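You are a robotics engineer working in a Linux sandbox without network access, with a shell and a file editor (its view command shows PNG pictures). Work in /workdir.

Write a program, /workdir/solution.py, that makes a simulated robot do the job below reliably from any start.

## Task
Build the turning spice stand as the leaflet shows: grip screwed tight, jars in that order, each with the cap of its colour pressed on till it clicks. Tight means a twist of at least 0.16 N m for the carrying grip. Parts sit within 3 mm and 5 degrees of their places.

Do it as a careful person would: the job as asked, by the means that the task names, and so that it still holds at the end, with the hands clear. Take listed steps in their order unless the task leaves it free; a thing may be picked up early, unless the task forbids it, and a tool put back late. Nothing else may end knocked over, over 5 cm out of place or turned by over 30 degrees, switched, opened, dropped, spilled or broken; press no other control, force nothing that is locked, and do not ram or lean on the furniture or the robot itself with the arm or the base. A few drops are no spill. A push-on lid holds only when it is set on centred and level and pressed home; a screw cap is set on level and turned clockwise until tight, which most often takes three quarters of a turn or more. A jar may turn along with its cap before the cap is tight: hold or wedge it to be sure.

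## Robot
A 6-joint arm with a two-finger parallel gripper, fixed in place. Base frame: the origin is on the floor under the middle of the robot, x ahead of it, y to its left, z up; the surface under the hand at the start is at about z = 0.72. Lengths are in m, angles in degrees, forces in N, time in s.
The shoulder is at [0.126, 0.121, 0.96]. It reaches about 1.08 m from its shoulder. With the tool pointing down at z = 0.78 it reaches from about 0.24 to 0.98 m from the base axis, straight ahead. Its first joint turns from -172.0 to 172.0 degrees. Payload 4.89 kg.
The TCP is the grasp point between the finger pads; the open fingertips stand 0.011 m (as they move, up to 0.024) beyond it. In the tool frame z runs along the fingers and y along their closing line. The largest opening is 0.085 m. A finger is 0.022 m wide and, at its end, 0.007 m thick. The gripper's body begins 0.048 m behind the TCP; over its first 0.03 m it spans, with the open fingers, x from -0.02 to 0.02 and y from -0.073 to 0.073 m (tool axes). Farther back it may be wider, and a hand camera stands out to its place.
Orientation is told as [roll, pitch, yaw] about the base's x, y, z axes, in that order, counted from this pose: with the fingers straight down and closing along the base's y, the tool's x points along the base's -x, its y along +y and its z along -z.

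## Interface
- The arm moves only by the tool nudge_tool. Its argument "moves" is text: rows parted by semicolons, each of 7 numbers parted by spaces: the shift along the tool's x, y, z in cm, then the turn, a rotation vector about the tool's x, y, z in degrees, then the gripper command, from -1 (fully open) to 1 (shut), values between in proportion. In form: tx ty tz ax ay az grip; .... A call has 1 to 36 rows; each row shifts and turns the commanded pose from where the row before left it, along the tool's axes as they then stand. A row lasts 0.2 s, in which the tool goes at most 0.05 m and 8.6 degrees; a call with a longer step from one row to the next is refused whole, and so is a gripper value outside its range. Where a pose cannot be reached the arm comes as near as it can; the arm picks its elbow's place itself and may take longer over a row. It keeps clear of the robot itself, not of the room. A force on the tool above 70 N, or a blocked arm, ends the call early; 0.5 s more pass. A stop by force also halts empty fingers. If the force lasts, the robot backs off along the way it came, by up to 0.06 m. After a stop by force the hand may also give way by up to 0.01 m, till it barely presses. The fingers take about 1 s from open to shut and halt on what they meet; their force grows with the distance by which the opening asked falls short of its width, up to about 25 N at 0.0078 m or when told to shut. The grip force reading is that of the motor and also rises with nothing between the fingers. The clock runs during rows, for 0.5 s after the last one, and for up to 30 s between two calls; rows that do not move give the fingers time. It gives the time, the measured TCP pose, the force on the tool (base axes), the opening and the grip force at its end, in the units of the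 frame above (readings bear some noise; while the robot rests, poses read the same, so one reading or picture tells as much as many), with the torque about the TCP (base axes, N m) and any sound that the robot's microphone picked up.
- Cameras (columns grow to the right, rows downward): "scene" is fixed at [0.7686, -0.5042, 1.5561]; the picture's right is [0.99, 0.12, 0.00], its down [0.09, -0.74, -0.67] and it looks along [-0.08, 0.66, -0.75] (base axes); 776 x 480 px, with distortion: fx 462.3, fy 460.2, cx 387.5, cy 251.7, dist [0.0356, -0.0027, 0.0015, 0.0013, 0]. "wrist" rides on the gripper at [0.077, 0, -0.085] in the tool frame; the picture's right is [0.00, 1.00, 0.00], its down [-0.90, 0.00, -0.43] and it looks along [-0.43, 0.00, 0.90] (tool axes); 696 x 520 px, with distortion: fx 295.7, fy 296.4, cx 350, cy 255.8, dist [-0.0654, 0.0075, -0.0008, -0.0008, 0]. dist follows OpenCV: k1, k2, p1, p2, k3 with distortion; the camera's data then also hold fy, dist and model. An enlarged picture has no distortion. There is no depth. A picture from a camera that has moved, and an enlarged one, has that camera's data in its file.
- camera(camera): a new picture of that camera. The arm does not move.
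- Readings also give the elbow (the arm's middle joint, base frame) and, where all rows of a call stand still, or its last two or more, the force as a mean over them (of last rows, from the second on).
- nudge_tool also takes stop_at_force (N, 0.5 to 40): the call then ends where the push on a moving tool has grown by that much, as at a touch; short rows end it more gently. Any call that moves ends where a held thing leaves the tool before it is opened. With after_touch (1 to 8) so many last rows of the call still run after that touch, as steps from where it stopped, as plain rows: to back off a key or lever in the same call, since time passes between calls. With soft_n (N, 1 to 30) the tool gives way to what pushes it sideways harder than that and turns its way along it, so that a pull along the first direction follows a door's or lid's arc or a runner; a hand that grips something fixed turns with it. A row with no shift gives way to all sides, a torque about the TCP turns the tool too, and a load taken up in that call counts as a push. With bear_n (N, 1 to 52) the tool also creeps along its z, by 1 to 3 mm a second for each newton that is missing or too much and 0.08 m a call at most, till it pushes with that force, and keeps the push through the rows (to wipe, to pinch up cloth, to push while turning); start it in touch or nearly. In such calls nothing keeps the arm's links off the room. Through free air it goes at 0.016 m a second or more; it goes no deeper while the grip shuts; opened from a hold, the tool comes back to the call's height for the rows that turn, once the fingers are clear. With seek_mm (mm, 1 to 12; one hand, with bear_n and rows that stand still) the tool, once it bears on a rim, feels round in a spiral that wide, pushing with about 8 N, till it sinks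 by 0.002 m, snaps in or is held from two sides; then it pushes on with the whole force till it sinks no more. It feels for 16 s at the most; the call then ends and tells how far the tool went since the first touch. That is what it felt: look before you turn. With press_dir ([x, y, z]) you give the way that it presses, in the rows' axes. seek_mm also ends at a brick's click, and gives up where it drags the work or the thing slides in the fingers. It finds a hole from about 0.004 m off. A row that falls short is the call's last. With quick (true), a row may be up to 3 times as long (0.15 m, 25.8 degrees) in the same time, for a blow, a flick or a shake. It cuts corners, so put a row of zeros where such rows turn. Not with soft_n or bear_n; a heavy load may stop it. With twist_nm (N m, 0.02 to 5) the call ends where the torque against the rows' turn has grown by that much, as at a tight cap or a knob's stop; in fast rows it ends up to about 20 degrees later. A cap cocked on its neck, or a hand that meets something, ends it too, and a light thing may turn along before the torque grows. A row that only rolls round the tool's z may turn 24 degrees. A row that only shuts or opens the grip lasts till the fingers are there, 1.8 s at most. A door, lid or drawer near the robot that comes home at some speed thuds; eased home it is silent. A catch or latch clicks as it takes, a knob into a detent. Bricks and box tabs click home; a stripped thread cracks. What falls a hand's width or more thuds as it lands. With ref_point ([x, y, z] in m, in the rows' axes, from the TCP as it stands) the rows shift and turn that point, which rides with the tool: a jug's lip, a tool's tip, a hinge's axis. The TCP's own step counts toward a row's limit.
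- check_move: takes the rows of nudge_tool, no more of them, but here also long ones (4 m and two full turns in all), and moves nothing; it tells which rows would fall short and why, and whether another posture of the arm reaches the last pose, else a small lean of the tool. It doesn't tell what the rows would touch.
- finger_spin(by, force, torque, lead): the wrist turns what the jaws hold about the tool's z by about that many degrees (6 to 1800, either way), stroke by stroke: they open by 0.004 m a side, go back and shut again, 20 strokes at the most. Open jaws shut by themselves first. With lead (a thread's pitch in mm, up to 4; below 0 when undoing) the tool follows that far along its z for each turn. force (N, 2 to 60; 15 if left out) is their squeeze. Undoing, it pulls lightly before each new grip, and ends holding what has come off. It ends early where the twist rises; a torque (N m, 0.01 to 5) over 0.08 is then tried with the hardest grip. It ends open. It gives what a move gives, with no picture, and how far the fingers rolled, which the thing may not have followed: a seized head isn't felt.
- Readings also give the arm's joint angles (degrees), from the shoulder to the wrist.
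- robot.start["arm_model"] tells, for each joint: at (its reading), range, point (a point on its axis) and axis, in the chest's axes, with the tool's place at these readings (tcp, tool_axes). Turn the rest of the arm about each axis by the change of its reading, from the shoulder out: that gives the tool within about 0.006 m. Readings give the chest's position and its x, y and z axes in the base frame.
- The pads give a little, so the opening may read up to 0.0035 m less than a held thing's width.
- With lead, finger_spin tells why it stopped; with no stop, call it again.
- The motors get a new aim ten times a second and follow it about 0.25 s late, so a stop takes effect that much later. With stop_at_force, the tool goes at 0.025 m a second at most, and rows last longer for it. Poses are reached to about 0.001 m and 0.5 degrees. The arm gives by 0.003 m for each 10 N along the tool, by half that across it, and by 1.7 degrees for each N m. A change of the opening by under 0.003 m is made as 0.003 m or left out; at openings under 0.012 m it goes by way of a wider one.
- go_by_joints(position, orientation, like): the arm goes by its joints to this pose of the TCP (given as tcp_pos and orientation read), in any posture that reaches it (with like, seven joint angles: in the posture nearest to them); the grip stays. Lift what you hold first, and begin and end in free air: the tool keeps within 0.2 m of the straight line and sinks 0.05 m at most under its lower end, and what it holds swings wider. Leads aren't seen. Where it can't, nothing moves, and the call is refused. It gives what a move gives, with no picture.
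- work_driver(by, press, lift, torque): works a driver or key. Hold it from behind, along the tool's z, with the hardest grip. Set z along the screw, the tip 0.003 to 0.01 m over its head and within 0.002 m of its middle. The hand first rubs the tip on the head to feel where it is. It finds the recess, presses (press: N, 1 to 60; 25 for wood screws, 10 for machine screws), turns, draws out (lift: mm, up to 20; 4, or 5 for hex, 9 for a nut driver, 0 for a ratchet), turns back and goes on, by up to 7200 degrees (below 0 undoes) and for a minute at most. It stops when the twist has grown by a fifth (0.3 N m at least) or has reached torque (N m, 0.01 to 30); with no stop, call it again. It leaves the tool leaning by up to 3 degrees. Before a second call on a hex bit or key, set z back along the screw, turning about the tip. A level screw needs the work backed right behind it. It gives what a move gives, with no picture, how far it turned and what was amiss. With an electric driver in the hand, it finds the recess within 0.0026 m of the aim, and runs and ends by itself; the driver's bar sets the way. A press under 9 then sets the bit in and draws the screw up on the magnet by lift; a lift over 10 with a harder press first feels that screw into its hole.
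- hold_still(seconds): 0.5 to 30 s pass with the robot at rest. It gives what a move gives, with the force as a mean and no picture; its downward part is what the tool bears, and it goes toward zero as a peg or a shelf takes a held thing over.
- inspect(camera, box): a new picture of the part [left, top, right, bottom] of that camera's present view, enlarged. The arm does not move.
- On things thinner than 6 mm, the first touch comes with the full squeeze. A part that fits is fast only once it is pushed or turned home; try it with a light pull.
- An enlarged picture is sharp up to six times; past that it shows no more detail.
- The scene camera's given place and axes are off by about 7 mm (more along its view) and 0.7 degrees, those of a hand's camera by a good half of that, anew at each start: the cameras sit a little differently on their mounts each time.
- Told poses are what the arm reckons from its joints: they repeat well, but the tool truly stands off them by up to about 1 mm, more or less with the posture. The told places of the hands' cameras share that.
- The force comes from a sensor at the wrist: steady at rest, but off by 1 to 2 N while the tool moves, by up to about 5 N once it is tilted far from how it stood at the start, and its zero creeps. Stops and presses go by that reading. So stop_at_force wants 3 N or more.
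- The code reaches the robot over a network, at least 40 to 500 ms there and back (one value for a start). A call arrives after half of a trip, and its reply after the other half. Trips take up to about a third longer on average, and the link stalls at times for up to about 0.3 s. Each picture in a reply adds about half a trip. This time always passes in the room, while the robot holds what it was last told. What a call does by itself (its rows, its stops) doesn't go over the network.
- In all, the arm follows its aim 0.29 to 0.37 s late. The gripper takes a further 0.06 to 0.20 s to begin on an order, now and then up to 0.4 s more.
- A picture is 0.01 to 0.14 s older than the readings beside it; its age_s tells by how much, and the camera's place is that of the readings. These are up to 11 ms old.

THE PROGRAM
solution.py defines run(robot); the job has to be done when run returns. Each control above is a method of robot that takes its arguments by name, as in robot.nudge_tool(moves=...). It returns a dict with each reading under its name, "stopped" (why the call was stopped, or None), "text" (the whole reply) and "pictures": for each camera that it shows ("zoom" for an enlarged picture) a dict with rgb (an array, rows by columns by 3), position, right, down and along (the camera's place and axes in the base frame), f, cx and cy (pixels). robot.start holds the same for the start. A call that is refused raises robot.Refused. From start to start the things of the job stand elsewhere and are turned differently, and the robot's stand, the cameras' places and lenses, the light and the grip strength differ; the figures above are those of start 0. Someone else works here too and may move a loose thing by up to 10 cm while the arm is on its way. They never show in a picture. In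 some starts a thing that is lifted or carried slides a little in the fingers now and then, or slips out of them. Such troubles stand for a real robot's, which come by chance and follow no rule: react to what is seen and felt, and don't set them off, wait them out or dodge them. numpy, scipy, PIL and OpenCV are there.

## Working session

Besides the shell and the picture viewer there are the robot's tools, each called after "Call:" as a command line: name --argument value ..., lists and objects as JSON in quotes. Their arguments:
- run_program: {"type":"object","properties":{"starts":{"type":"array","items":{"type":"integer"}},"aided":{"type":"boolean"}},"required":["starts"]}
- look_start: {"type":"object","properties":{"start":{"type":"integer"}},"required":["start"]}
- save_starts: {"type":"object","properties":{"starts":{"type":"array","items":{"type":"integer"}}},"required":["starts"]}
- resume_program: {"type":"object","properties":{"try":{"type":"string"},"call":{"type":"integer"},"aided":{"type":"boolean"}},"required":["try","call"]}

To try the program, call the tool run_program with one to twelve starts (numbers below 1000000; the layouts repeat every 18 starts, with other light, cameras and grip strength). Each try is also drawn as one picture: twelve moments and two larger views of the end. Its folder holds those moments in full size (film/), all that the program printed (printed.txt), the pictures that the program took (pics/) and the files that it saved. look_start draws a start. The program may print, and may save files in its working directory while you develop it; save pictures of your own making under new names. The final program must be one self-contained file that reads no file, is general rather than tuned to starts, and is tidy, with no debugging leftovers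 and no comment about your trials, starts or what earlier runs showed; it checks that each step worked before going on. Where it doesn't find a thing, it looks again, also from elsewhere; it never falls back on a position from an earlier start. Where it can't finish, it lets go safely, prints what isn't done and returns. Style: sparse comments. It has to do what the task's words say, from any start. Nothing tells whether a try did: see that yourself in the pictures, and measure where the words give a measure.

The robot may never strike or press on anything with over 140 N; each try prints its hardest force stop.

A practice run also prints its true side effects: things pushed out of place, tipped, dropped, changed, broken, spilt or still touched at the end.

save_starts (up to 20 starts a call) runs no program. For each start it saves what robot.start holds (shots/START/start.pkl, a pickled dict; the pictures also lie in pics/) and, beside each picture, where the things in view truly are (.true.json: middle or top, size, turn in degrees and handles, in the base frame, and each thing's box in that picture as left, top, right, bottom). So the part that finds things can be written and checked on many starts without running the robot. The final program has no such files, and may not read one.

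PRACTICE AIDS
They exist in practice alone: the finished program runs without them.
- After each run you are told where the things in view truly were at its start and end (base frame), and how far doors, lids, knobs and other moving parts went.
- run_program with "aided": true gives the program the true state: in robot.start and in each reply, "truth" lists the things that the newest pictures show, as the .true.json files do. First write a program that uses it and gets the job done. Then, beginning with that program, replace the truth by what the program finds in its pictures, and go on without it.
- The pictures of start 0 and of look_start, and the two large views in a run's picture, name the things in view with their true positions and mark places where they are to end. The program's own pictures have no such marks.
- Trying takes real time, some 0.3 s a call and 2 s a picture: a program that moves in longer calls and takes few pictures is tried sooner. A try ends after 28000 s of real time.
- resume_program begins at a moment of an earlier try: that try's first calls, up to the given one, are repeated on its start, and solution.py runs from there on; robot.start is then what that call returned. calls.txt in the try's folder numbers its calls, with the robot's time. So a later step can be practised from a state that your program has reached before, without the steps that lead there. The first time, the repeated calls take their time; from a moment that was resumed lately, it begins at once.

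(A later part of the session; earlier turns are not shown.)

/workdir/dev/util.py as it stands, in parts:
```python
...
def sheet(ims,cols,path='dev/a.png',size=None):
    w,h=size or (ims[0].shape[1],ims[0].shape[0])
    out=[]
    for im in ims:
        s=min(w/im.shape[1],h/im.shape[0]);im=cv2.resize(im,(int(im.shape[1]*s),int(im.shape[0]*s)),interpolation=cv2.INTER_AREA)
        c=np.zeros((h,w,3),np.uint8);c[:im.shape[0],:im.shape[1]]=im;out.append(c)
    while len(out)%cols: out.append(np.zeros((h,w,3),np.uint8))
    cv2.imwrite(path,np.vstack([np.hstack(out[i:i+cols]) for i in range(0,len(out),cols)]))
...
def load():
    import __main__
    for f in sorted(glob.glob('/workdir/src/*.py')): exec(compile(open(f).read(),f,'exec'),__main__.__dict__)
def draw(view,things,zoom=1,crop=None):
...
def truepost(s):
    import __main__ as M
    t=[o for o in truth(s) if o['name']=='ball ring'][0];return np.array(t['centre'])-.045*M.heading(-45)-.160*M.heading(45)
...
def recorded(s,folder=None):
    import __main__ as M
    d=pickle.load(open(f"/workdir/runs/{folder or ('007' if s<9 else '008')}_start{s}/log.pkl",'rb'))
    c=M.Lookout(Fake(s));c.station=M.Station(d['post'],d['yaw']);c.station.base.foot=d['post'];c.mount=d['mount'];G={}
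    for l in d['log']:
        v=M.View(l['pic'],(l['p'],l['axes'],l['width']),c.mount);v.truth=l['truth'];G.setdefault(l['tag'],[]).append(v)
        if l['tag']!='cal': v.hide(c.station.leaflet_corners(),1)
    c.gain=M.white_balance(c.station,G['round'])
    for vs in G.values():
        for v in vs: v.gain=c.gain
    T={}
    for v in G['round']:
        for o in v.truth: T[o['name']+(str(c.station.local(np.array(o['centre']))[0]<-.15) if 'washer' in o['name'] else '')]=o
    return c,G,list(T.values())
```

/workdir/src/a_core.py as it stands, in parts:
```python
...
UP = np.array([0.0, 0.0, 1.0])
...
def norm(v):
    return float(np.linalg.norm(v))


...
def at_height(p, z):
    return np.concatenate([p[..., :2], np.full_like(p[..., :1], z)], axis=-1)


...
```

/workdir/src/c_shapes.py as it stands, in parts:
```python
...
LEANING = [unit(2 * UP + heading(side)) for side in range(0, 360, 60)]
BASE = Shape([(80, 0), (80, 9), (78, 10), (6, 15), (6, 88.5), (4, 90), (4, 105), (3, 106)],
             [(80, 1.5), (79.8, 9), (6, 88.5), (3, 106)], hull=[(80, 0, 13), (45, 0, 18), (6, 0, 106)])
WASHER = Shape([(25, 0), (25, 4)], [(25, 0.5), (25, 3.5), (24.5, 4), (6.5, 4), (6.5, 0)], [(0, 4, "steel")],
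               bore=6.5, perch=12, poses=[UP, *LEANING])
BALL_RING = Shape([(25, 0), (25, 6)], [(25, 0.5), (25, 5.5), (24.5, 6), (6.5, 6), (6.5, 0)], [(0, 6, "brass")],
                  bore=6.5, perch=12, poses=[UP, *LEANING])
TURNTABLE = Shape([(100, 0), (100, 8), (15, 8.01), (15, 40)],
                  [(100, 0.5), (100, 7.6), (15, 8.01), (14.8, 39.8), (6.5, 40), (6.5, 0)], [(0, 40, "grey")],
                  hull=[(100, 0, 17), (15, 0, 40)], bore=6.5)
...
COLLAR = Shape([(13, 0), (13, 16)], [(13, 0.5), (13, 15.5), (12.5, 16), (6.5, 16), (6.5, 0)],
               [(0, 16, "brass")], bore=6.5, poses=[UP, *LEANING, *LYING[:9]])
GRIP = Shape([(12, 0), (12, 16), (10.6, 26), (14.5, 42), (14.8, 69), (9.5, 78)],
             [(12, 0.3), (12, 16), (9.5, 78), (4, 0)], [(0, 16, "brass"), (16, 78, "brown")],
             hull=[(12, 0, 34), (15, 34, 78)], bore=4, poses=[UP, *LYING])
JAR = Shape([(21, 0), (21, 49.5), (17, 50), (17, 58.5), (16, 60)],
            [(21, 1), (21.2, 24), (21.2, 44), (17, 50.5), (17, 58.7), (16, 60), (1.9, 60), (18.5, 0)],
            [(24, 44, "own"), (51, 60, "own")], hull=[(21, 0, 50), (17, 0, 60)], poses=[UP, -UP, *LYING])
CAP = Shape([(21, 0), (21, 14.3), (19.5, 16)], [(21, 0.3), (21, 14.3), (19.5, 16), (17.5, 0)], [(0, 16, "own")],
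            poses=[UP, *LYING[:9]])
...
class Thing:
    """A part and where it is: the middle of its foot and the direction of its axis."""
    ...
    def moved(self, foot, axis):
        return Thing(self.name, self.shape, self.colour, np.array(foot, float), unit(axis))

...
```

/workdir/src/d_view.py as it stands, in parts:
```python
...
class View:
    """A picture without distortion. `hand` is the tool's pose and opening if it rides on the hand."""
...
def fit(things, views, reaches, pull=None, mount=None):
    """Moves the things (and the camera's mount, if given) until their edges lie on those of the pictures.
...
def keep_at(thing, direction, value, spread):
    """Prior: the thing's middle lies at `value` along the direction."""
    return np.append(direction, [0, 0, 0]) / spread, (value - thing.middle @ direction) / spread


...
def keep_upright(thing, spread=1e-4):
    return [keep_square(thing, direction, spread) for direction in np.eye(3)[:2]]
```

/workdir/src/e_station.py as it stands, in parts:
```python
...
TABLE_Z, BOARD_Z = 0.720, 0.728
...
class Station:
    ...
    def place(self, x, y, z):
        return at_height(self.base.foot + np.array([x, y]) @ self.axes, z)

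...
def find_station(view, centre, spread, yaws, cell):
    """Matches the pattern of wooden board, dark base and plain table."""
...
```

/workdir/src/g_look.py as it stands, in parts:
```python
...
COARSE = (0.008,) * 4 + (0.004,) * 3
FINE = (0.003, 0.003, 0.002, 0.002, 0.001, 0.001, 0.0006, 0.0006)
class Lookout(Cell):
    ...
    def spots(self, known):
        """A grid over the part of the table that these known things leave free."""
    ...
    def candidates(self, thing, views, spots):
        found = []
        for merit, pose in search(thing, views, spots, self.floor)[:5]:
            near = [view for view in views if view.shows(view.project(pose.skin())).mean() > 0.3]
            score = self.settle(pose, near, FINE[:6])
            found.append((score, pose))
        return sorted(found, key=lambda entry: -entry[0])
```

```bash
cd /workdir && cat > dev/t9.py <<'E'
from util import *;load()
import sys
np.set_printoptions(precision=2,suppress=True)
SH={'bearing washer':WASHER,'ball ring':BALL_RING,'turntable':TURNTABLE,'brass collar':COLLAR}
for s in map(int,sys.argv[1:]):
    c,G,TR=recorded(s);b=c.station.base
    print(s,len(G['cal']),c.mount[:3]*1000,np.degrees(c.mount[3:]),(b.foot-at_height(truepost(s),.728))*1000,[round(fit([b.moved(b.foot,UP)],[v],[.0005])[0],2) for v in G['cal']])
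    T=[b]+[Thing(o['name'],SH.get(o['name'],CAP),foot=np.array([*o['centre'][:2],o['foot_top_z'][0]])) for o in TR if o['tilt']==0 and (o['name'] in SH or 'cap' in o['name'])]
    F=[t.foot.copy() for t in T];m=c.mount.copy()
    q=fit(T,G['cal']+G['round'],COARSE+FINE,keep_upright,m)
    print('   all',m[:3]*1000,np.degrees(m[3:]),q,np.mean([t.foot-f for t,f in zip(T,F)],0)*1000,np.std([t.foot-f for t,f in zip(T,F)],0)*1000)
E
python3 dev/t9.py 0 1 12 13 16 9 5
```

```text
0 5 [ 1.77 -1.37 -4.59] [ 0.14 -0.13 -0.24] [-1.12 -0.06 -0.61] [np.float64(0.75), np.float64(0.83), np.float64(0.83), np.float64(0.89), np.float64(0.81)]
   all [ 1.37 -1.42 -4.38] [ 0.14 -0.05 -0.28] [0.77 0.64 0.7  0.63 0.73 0.8  0.72 0.72 0.78] [-0.73 -0.38  0.23] [0.38 0.29 0.44]
1 10 [-5.85 -0.53  6.76] [-0.2   0.56 -0.12] [-4.62 -3.97 -0.38] [np.float64(0.67), np.float64(0.22), np.float64(0.82), np.float64(0.41), np.float64(0.26), np.float64(0.75), np.float64(0.27), np.float64(0.82), np.float64(0.35), np.float64(0.3)]
   all [-9.17 -0.64  9.96] [-0.13  0.23  0.09] [0.81 0.72 0.79 0.68 0.72 0.8  0.75 0.75] [ 0.14 -0.19  0.28] [1.51 1.34 0.17]
12 5 [ 2.85  0.05 -3.29] [-0.36  0.23 -0.2 ] [ 4.37 -1.3   0.33] [np.float64(0.9), np.float64(0.2), np.float64(0.71), np.float64(0.77), np.float64(0.33)]
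   all [ 4.14  3.27 -2.86] [-0.34  0.24 -0.16] [0.75 0.66 0.76 0.71 0.65 0.79 0.7  0.71 0.74] [0.32 0.26 0.85] [1.3  0.43 0.6 ]
13 5 [-3.89  1.46  6.21] [-0.32 -0.16 -0.39] [ 1.4  -3.31 -0.86] [np.float64(0.89), np.float64(0.41), np.float64(0.8), np.float64(0.95), np.float64(0.23)]
   all [-6.13  3.74  5.69] [-0.36 -0.02 -0.2 ] [0.8  0.67 0.77 0.67 0.78 0.61 0.76 0.75] [ 0.9  -0.24  0.18] [0.55 1.14 0.41]
16 5 [ 0.01 -2.38 -0.59] [-0.27 -0.61 -0.3 ] [ 0.41 -0.81 -1.34] [np.float64(0.77), np.float64(0.73), np.float64(0.76), np.float64(0.87), np.float64(0.78)]
   all [-0.87 -2.03 -0.65] [-0.3  -0.45  0.08] [0.72 0.66 0.72 0.72 0.7  0.74 0.64 0.68 0.69] [ 0.56 -1.13 -0.13] [0.47 0.48 0.45]
9 5 [ 2.32  0.22 -0.45] [ 0.29 -0.   -0.46] [-0.06 -1.06 -1.7 ] [np.float64(0.88), np.float64(0.81), np.float64(0.79), np.float64(0.92), np.float64(0.83)]
   all [2.16 0.27 0.06] [ 0.22 -0.   -0.16] [0.8  0.66 0.74 0.67 0.75 0.72 0.77 0.81] [-0.09 -0.59 -1.02] [0.36 0.35 0.4 ]
5 5 [0.33 0.79 2.59] [-0.13  0.43 -0.08] [ 0.12 -1.02 -0.62] [np.float64(0.82), np.float64(0.78), np.float64(0.81), np.float64(0.91), np.float64(0.85)]
   all [-0.12  0.75  2.66] [-0.14  0.52 -0.06] [0.8  0.74 0.75 0.73 0.7  0.74 0.74 0.86] [ 0.21 -0.78  0.03] [0.18 0.39 0.39]
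```

```bash
cd /workdir && cat > dev/t10.py <<'E'
from util import *;load()
import sys
np.set_printoptions(precision=2,suppress=True)
OUT={}
for s in range(18):
    c,G,TR=recorded(s);V=G['cal'][:5];res=[]
    for shift in ([0,0,0],[.008,.008,0],[-.008,.008,.01],[.008,-.008,-.01]):
        m=np.array([*shift,0,0,0.]);[v.place(m) for v in V]
        st=find_station(V[0],c.station.base.foot+[.02,.01,0],.07,[c.station.yaw],.005);b=st.base
        fit([b],V,(.025,)*4+(.015,)*3+COARSE,lambda t:keep_upright(t)+[keep_at(t,UP,BOARD_Z+.053,.0005)],m)
        fit([b],V,COARSE+FINE+(.0005,)*3,keep_upright,m)
        res.append((m.copy(),b.foot.copy(),min(fit([b.moved(b.foot,UP)],[v],[.0005])[0] for v in V)))
    m,f,q=res[0];OUT[s]=(m,f)
    print(s,m[:3]*1000,np.degrees(m[3:]),(f-at_height(truepost(s),.728))*1000,np.array([r[2] for r in res]),round(max(norm(r[1]-f) for r in res)*1000,2))
pickle.dump(OUT,open('dev/cal.pkl','wb'))
E
python3 dev/t10.py
```

```text
0 [ 1.77 -1.37 -4.59] [ 0.14 -0.13 -0.24] [-1.12 -0.06 -0.61] [0.75 0.75 0.75 0.75] 0.0
1 [-8.68 -1.13  9.75] [-0.19  0.15 -0.04] [-0.58 -0.79 -0.36] [0.82 0.82 0.81 0.81] 0.0
2 [-1.98 -1.93 -0.58] [-0.01 -0.15 -0.3 ] [ 0.06 -0.47 -0.61] [0.74 0.74 0.74 0.75] 0.0
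3 [ 0.47  1.04 -3.39] [ 0.1  -0.07  0.23] [ 0.25  1.05 -0.57] [0.78 0.78 0.78 0.78] 0.01
4 [  3.39   3.04 -10.37] [-0.03 -0.14  0.27] [-0.35 -0.22 -0.35] [0.77 0.78 0.78 0.77] 0.0
5 [0.32 0.79 2.59] [-0.13  0.43 -0.08] [ 0.12 -1.02 -0.62] [0.78 0.78 0.78 0.78] 0.0
6 [ 0.13  1.   -3.52] [-0.7   0.19  0.13] [ 0.23 -0.58 -0.14] [0.76 0.76 0.76 0.76] 0.0
7 [-0.38  1.75 -0.98] [-0.06 -0.18  0.28] [ 0.97 -1.8  -0.45] [0.78 0.79 0.79 0.79] 0.01
8 [-0.48 -2.55 -6.33] [-0.27  0.03 -0.48] [ 0.95 -0.11 -1.02] [0.74 0.74 0.74 0.74] 0.01
9 [ 2.32  0.22 -0.45] [ 0.29 -0.   -0.46] [-0.06 -1.06 -1.7 ] [0.79 0.79 0.79 0.8 ] 0.0
10 [-1.9  -1.14  4.49] [ 0.29 -0.15  0.2 ] [-0.59  0.33 -0.57] [0.77 0.79 0.77 0.79] 0.06
11 [ 1.33 -0.03 -5.12] [ 0.03 -0.09  0.33] [ 1.22  0.18 -1.04] [0.74 0.75 0.73 0.74] 0.0
12 [ 4.12  3.17 -3.  ] [-0.39  0.23 -0.04] [ 1.36 -0.08  0.17] [0.79 0.78 0.78 0.78] 0.01
13 [-5.45  3.39  5.6 ] [-0.35 -0.15 -0.47] [ 1.   -0.64 -0.58] [0.82 0.82 0.82 0.82] 0.0
14 [-4.09 -1.74  0.56] [ 0.09 -0.05 -0.27] [ 0.6   1.05 -0.19] [0.79 0.79 0.79 0.79] 0.0
15 [-1.61 -1.33  2.9 ] [-0.04 -0.37 -0.09] [-0.32  0.13 -0.46] [0.77 0.76 0.77 0.77] 0.0
16 [ 0.02 -2.38 -0.58] [-0.27 -0.61 -0.3 ] [ 0.41 -0.81 -1.34] [0.73 0.73 0.74 0.72] 0.06
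17 [-4.7  -0.66  3.73] [0.01 0.14 0.16] [-0.43  0.01 -0.74] [0.82 0.82 0.82 0.82] 0.01
```

```bash
cd /workdir && sed -i 's/\[(80, 1.5), (79.8, 9), (6, 88.5), (3, 106)\]/[(80, 0.9), (79.8, 8.4), (6, 88), (3, 105.5)]/' src/c_shapes.py && python3 dev/t10.py | awk '{print}' | sed -n '1,3p' && sed -i "s/c.station=M.Station(d\['post'\],d\['yaw'\]);c.station.base.foot=d\['post'\];c.mount=d\['mount'\];G={}/c.mount,post=pickle.load(open('\/workdir\/dev\/cal.pkl','rb'))[s];c.station=M.Station(post,d['yaw']);G={};dz=M.UP*(M.BOARD_Z-post[2])/; s/v=M.View(l\['pic'\],(l\['p'\],l\['axes'\],l\['width'\]),c.mount);v.truth/l['pic']['position']=l['pic']['position']+dz;v=M.View(l['pic'],(l['p']+dz,l['axes'],l['width']),c.mount);v.truth/" dev/util.py && cat > dev/t11.py <<'E'
from util import *;load()
import sys
COL=dict(toothpick='blue',ginger='orange',thyme='green',curry='yellow',chilli='red',pepper='black',salt='white')
ims=[]
for s,name in ((0,'pepper jar'),(0,'ginger jar'),(2,'toothpick jar'),(10,'ginger jar'),(13,'salt jar'),(5,'salt jar'),(0,'carrying grip'),(4,'brass collar'),(2,'red jar cap'),(6,'ball ring')):
    c,G,TR=recorded(s);V=G[name];o=[o for o in TR if o['name']==name][0]
    sh={'jar':JAR,'grip':GRIP,'collar':COLLAR,'cap':CAP,'ring':BALL_RING}[name.split()[-1]];t=Thing(name,sh,COL.get(name.split()[0],name.split()[0]))
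    sp=c.spots([]);sp=sp[np.linalg.norm(sp[:,:2]-o['centre'][:2],axis=1)<.03]
    F=c.candidates(t,V,sp);f=F[0][1];print(s,name,o['tilt'],[(round(float(q),2),round(f.tilt)) for q,f in F],((f.middle-o['centre'])*1000).round(1))
    ims+=[draw(v,[f],crop=sh.radius*.7+sh.height*.45) for v in V]
sheet(ims,5,size=(380,380))
E
python3 dev/t11.py
```

```text
0 [  5.97  14.79 -15.64] [ 2.53 -1.51  4.95] [-0.81 -1.29  0.65] [0.36 0.43 0.44 0.34] 3.32
1 [-4.79  5.37  1.43] [0.33 0.32 1.11] [-8.26 -4.1   5.08] [0.41 0.41 0.62 0.48] 9.86
2 [ 0.76  0.79 -1.13] [ 0.35 -0.74  0.95] [-0.06 -0.53 -1.76] [0.7  0.68 0.68 0.68] 1.29
0 pepper jar 69 [(0.47, 66), (0.38, 166), (0.35, 9), (0.32, 159), (0.32, 123)] [ 1.5 -4.4  0.1]
0 ginger jar 14 [(0.49, 12), (0.47, 16), (0.45, 173), (0.41, 156), (0.26, 94)] [ 0.1 -7.8  1.1]
2 toothpick jar 90 [(0.57, 90), (0.57, 90), (0.32, 88), (0.22, 25), (0.18, 167)] [ 0.3 -0.3  1.5]
10 ginger jar 90 [(0.55, 90), (0.55, 90), (0.55, 90), (0.52, 89), (0.27, 80)] [ 0.6 -0.6  1.6]
13 salt jar 76 [(0.53, 75), (0.35, 101), (0.33, 109), (0.32, 166), (0.32, 98)] [-0.1 -2.9 -3.9]
5 salt jar 0 [(0.61, 0), (0.61, 0), (0.5, 23), (0.47, 173), (0.28, 152)] [ 0.2 -1.4  0. ]
0 carrying grip 86 [(0.56, 89), (0.55, 88), (0.52, 87), (0.48, 95), (0.44, 87)] [-0.9 -5.3  1.9]
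4 brass collar 34 [(0.6, 28), (0.58, 29), (0.56, 31), (0.56, 30), (0.54, 31)] [-0.5 -2.7  4.9]
2 red jar cap 20 [(0.75, 20), (0.75, 20), (0.75, 20), (0.51, 167), (0.49, 13)] [-0.7  0.2  1.8]
6 ball ring 0 [(0.81, 1), (0.81, 2), (0.76, 0), (0.76, 0), (0.76, 0)] [ 0.1 -0.7  0.9]
```

View /workdir/dev/a.png

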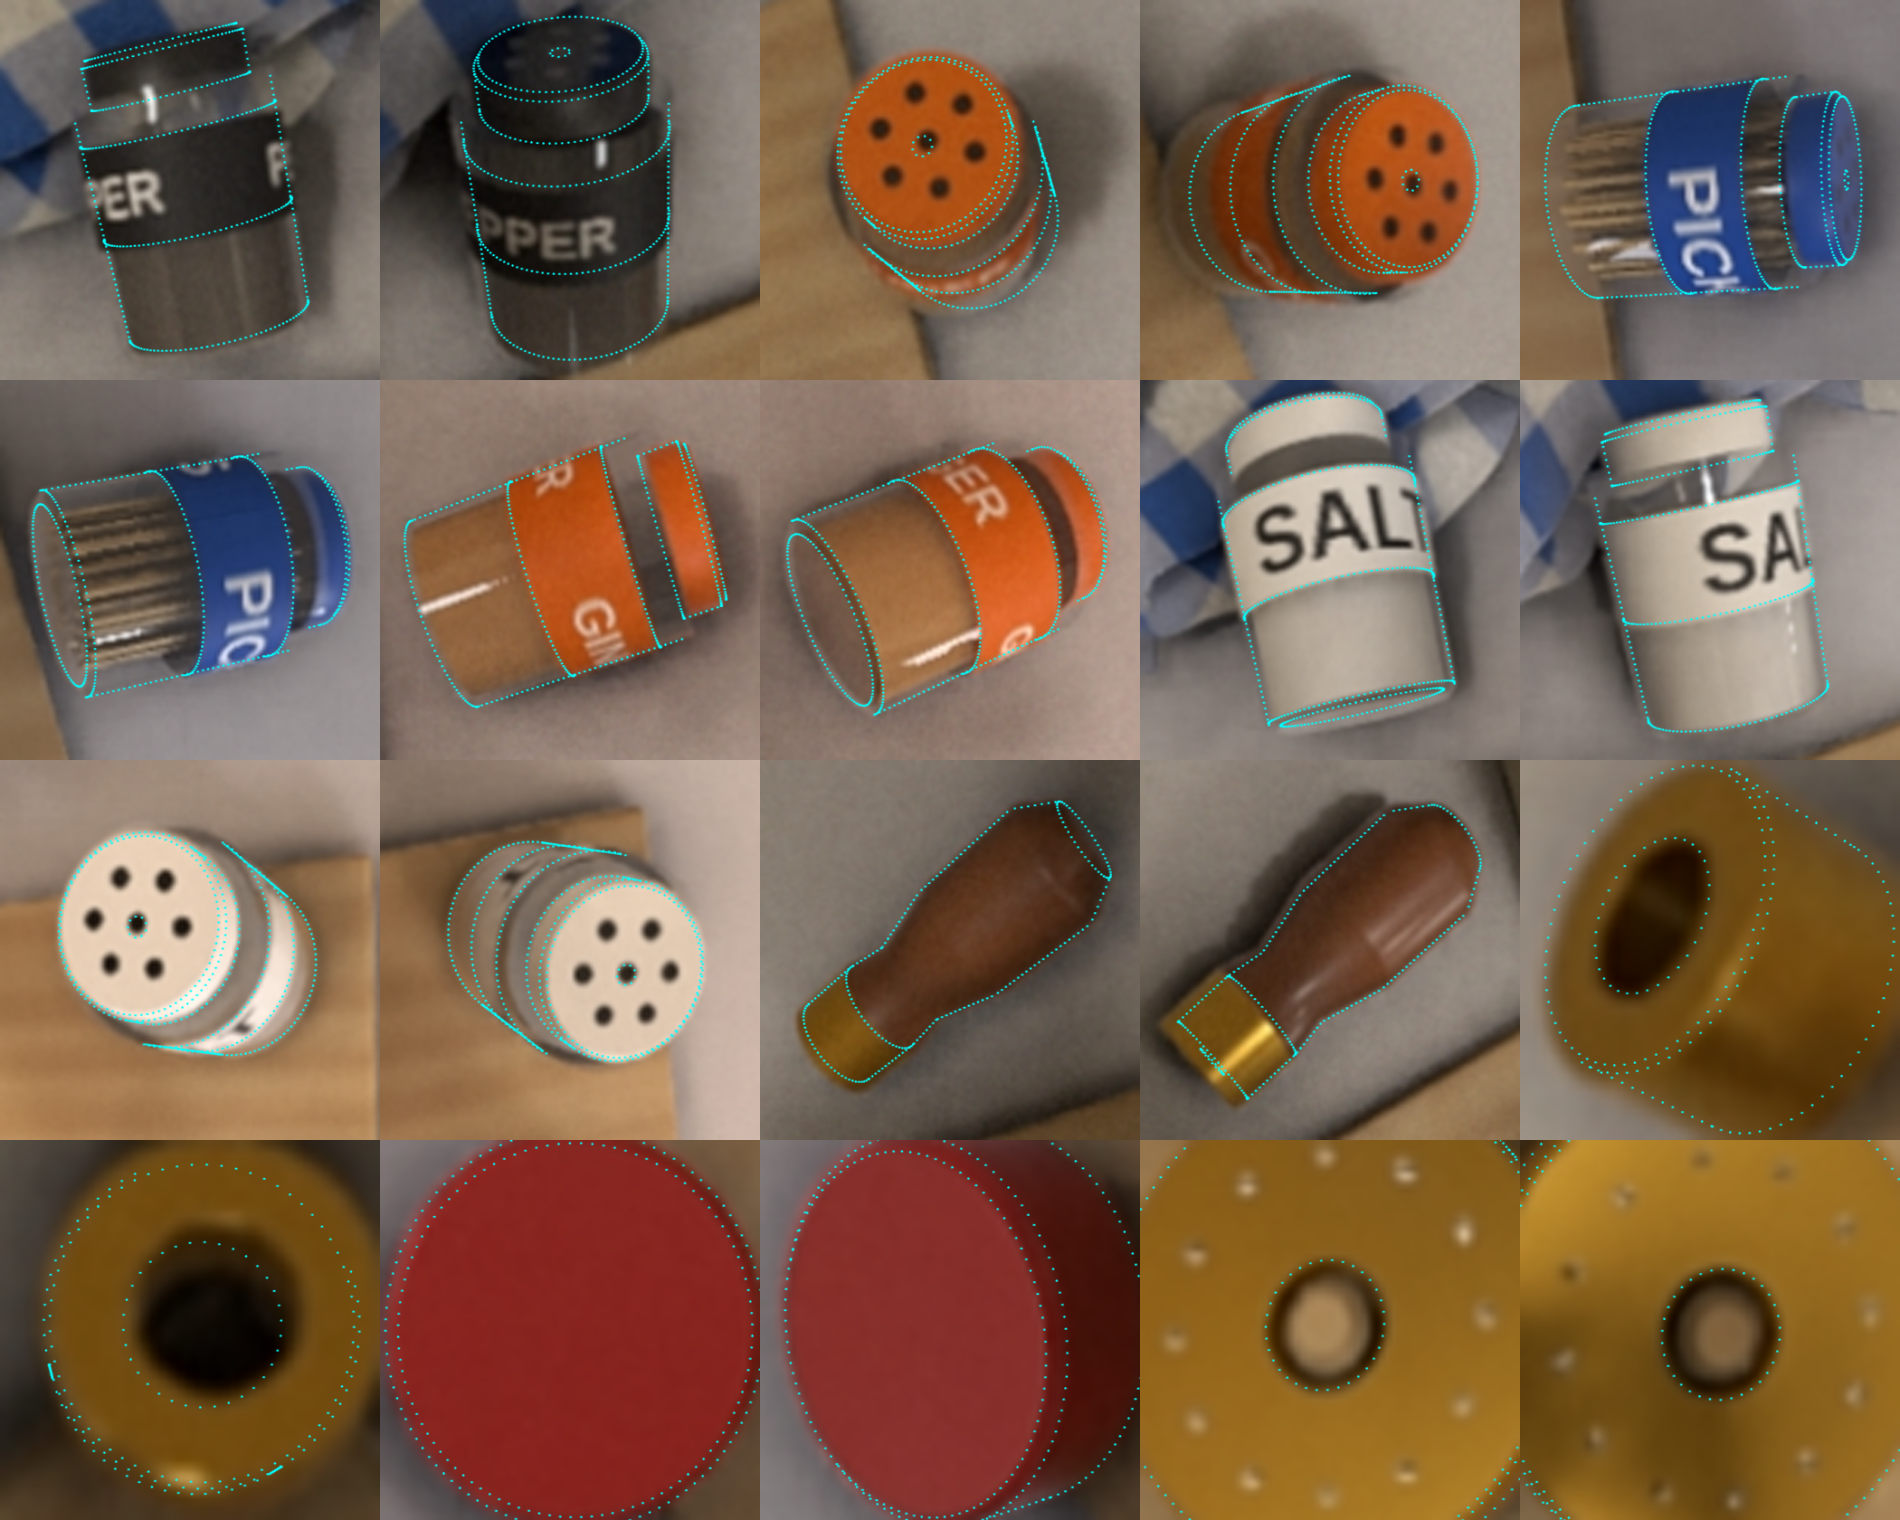

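```bash
cd /workdir && sed -i 's/BASE = Shape(\[(80, 0), (80, 9), (78, 10), (6, 15), (6, 88.5), (4, 90), (4, 105), (3, 106)\]/BASE = Shape([(80, 0), (80, 8.4), (78, 9.4), (6, 14.4), (6, 88), (4, 89.5), (4, 104.5), (3, 105.5)]/' src/c_shapes.py && cat > dev/t10.py <<'E'
from util import *;load()
np.set_printoptions(precision=2,suppress=True)
OUT={}
for s in range(18):
    d=pickle.load(open(f"/workdir/runs/{'007' if s<9 else '008'}_start{s}/log.pkl",'rb'));m=np.zeros(6)
    V=[View(l['pic'],(l['p'],l['axes'],l['width']),m) for l in d['log'][:5]]
    b=find_station(V[0],d['post']+[.02,.01,0],.07,[d['yaw']],.005).base
    fit([b],V,(.025,)*4+(.015,)*3+COARSE,lambda t:keep_upright(t)+[keep_at(t,UP,BOARD_Z+BASE.height/2,.0005)],m)
    fit([b],V,COARSE+FINE+(.0005,)*3,keep_upright,m);OUT[s]=(m,b.foot)
    print(s,round((b.foot[2]-.728)*1000,1),round(min(fit([b.moved(b.foot,UP)],[v],[.0005])[0] for v in V),2),end='; ')
pickle.dump(OUT,open('dev/cal.pkl','wb'))
E
python3 dev/t10.py; echo; sed -i 's/crop=sh.radius\*.7+sh.height\*.45/crop=np.hypot(sh.radius,sh.height\/2)*1.15/' dev/t11.py; python3 dev/t11.py
```

```text
0 -0.0 0.75; 1 0.2 0.81; 2 -0.0 0.74; 3 -0.0 0.78; 4 0.2 0.78; 5 -0.1 0.78; 6 0.4 0.76; 7 0.1 0.77; 8 -0.4 0.74; 9 -1.1 0.79; 10 0.1 0.77; 11 -0.4 0.74; 12 0.7 0.78; 13 0.0 0.82; 14 0.4 0.79; 15 0.2 0.76; 16 -0.7 0.73; 17 -0.2 0.82; 
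0 pepper jar 69 [(0.51, 67), (0.39, 167), (0.35, 102), (0.31, 112), (0.31, 18)] [ 0.   0.7 -0.4]
0 ginger jar 14 [(0.54, 11), (0.53, 12), (0.38, 172), (0.34, 172), (0.26, 89)] [1.6 0.1 0.1]
2 toothpick jar 90 [(0.59, 90), (0.59, 90), (0.59, 90), (0.35, 89), (0.24, 161)] [-0.6  0.3 -0.2]
10 ginger jar 90 [(0.58, 91), (0.55, 90), (0.53, 90), (0.51, 89), (0.26, 82)] [-0.4 -0.5 -0.3]
13 salt jar 76 [(0.37, 101), (0.34, 109), (0.3, 79), (0.27, 166), (0.27, 15)] [-5.9 -7.  -6.1]
5 salt jar 0 [(0.66, 0), (0.66, 0), (0.5, 22), (0.49, 172), (0.48, 173)] [ 0.  -0.9  0. ]
0 carrying grip 86 [(0.55, 86), (0.55, 86), (0.5, 83), (0.48, 84), (0.3, 93)] [-0.4  0.5 -1.3]
4 brass collar 34 [(0.67, 32), (0.66, 33), (0.66, 29), (0.65, 29), (0.64, 29)] [-0.5 -0.8 -0.9]
2 red jar cap 20 [(0.75, 21), (0.75, 21), (0.74, 21), (0.5, 161), (0.49, 165)] [-0.2 -0.6 -0.1]
6 ball ring 0 [(0.78, 0), (0.78, 0), (0.78, 0), (0.78, 0), (0.77, 0)] [-0.  -0.6  0. ]
```

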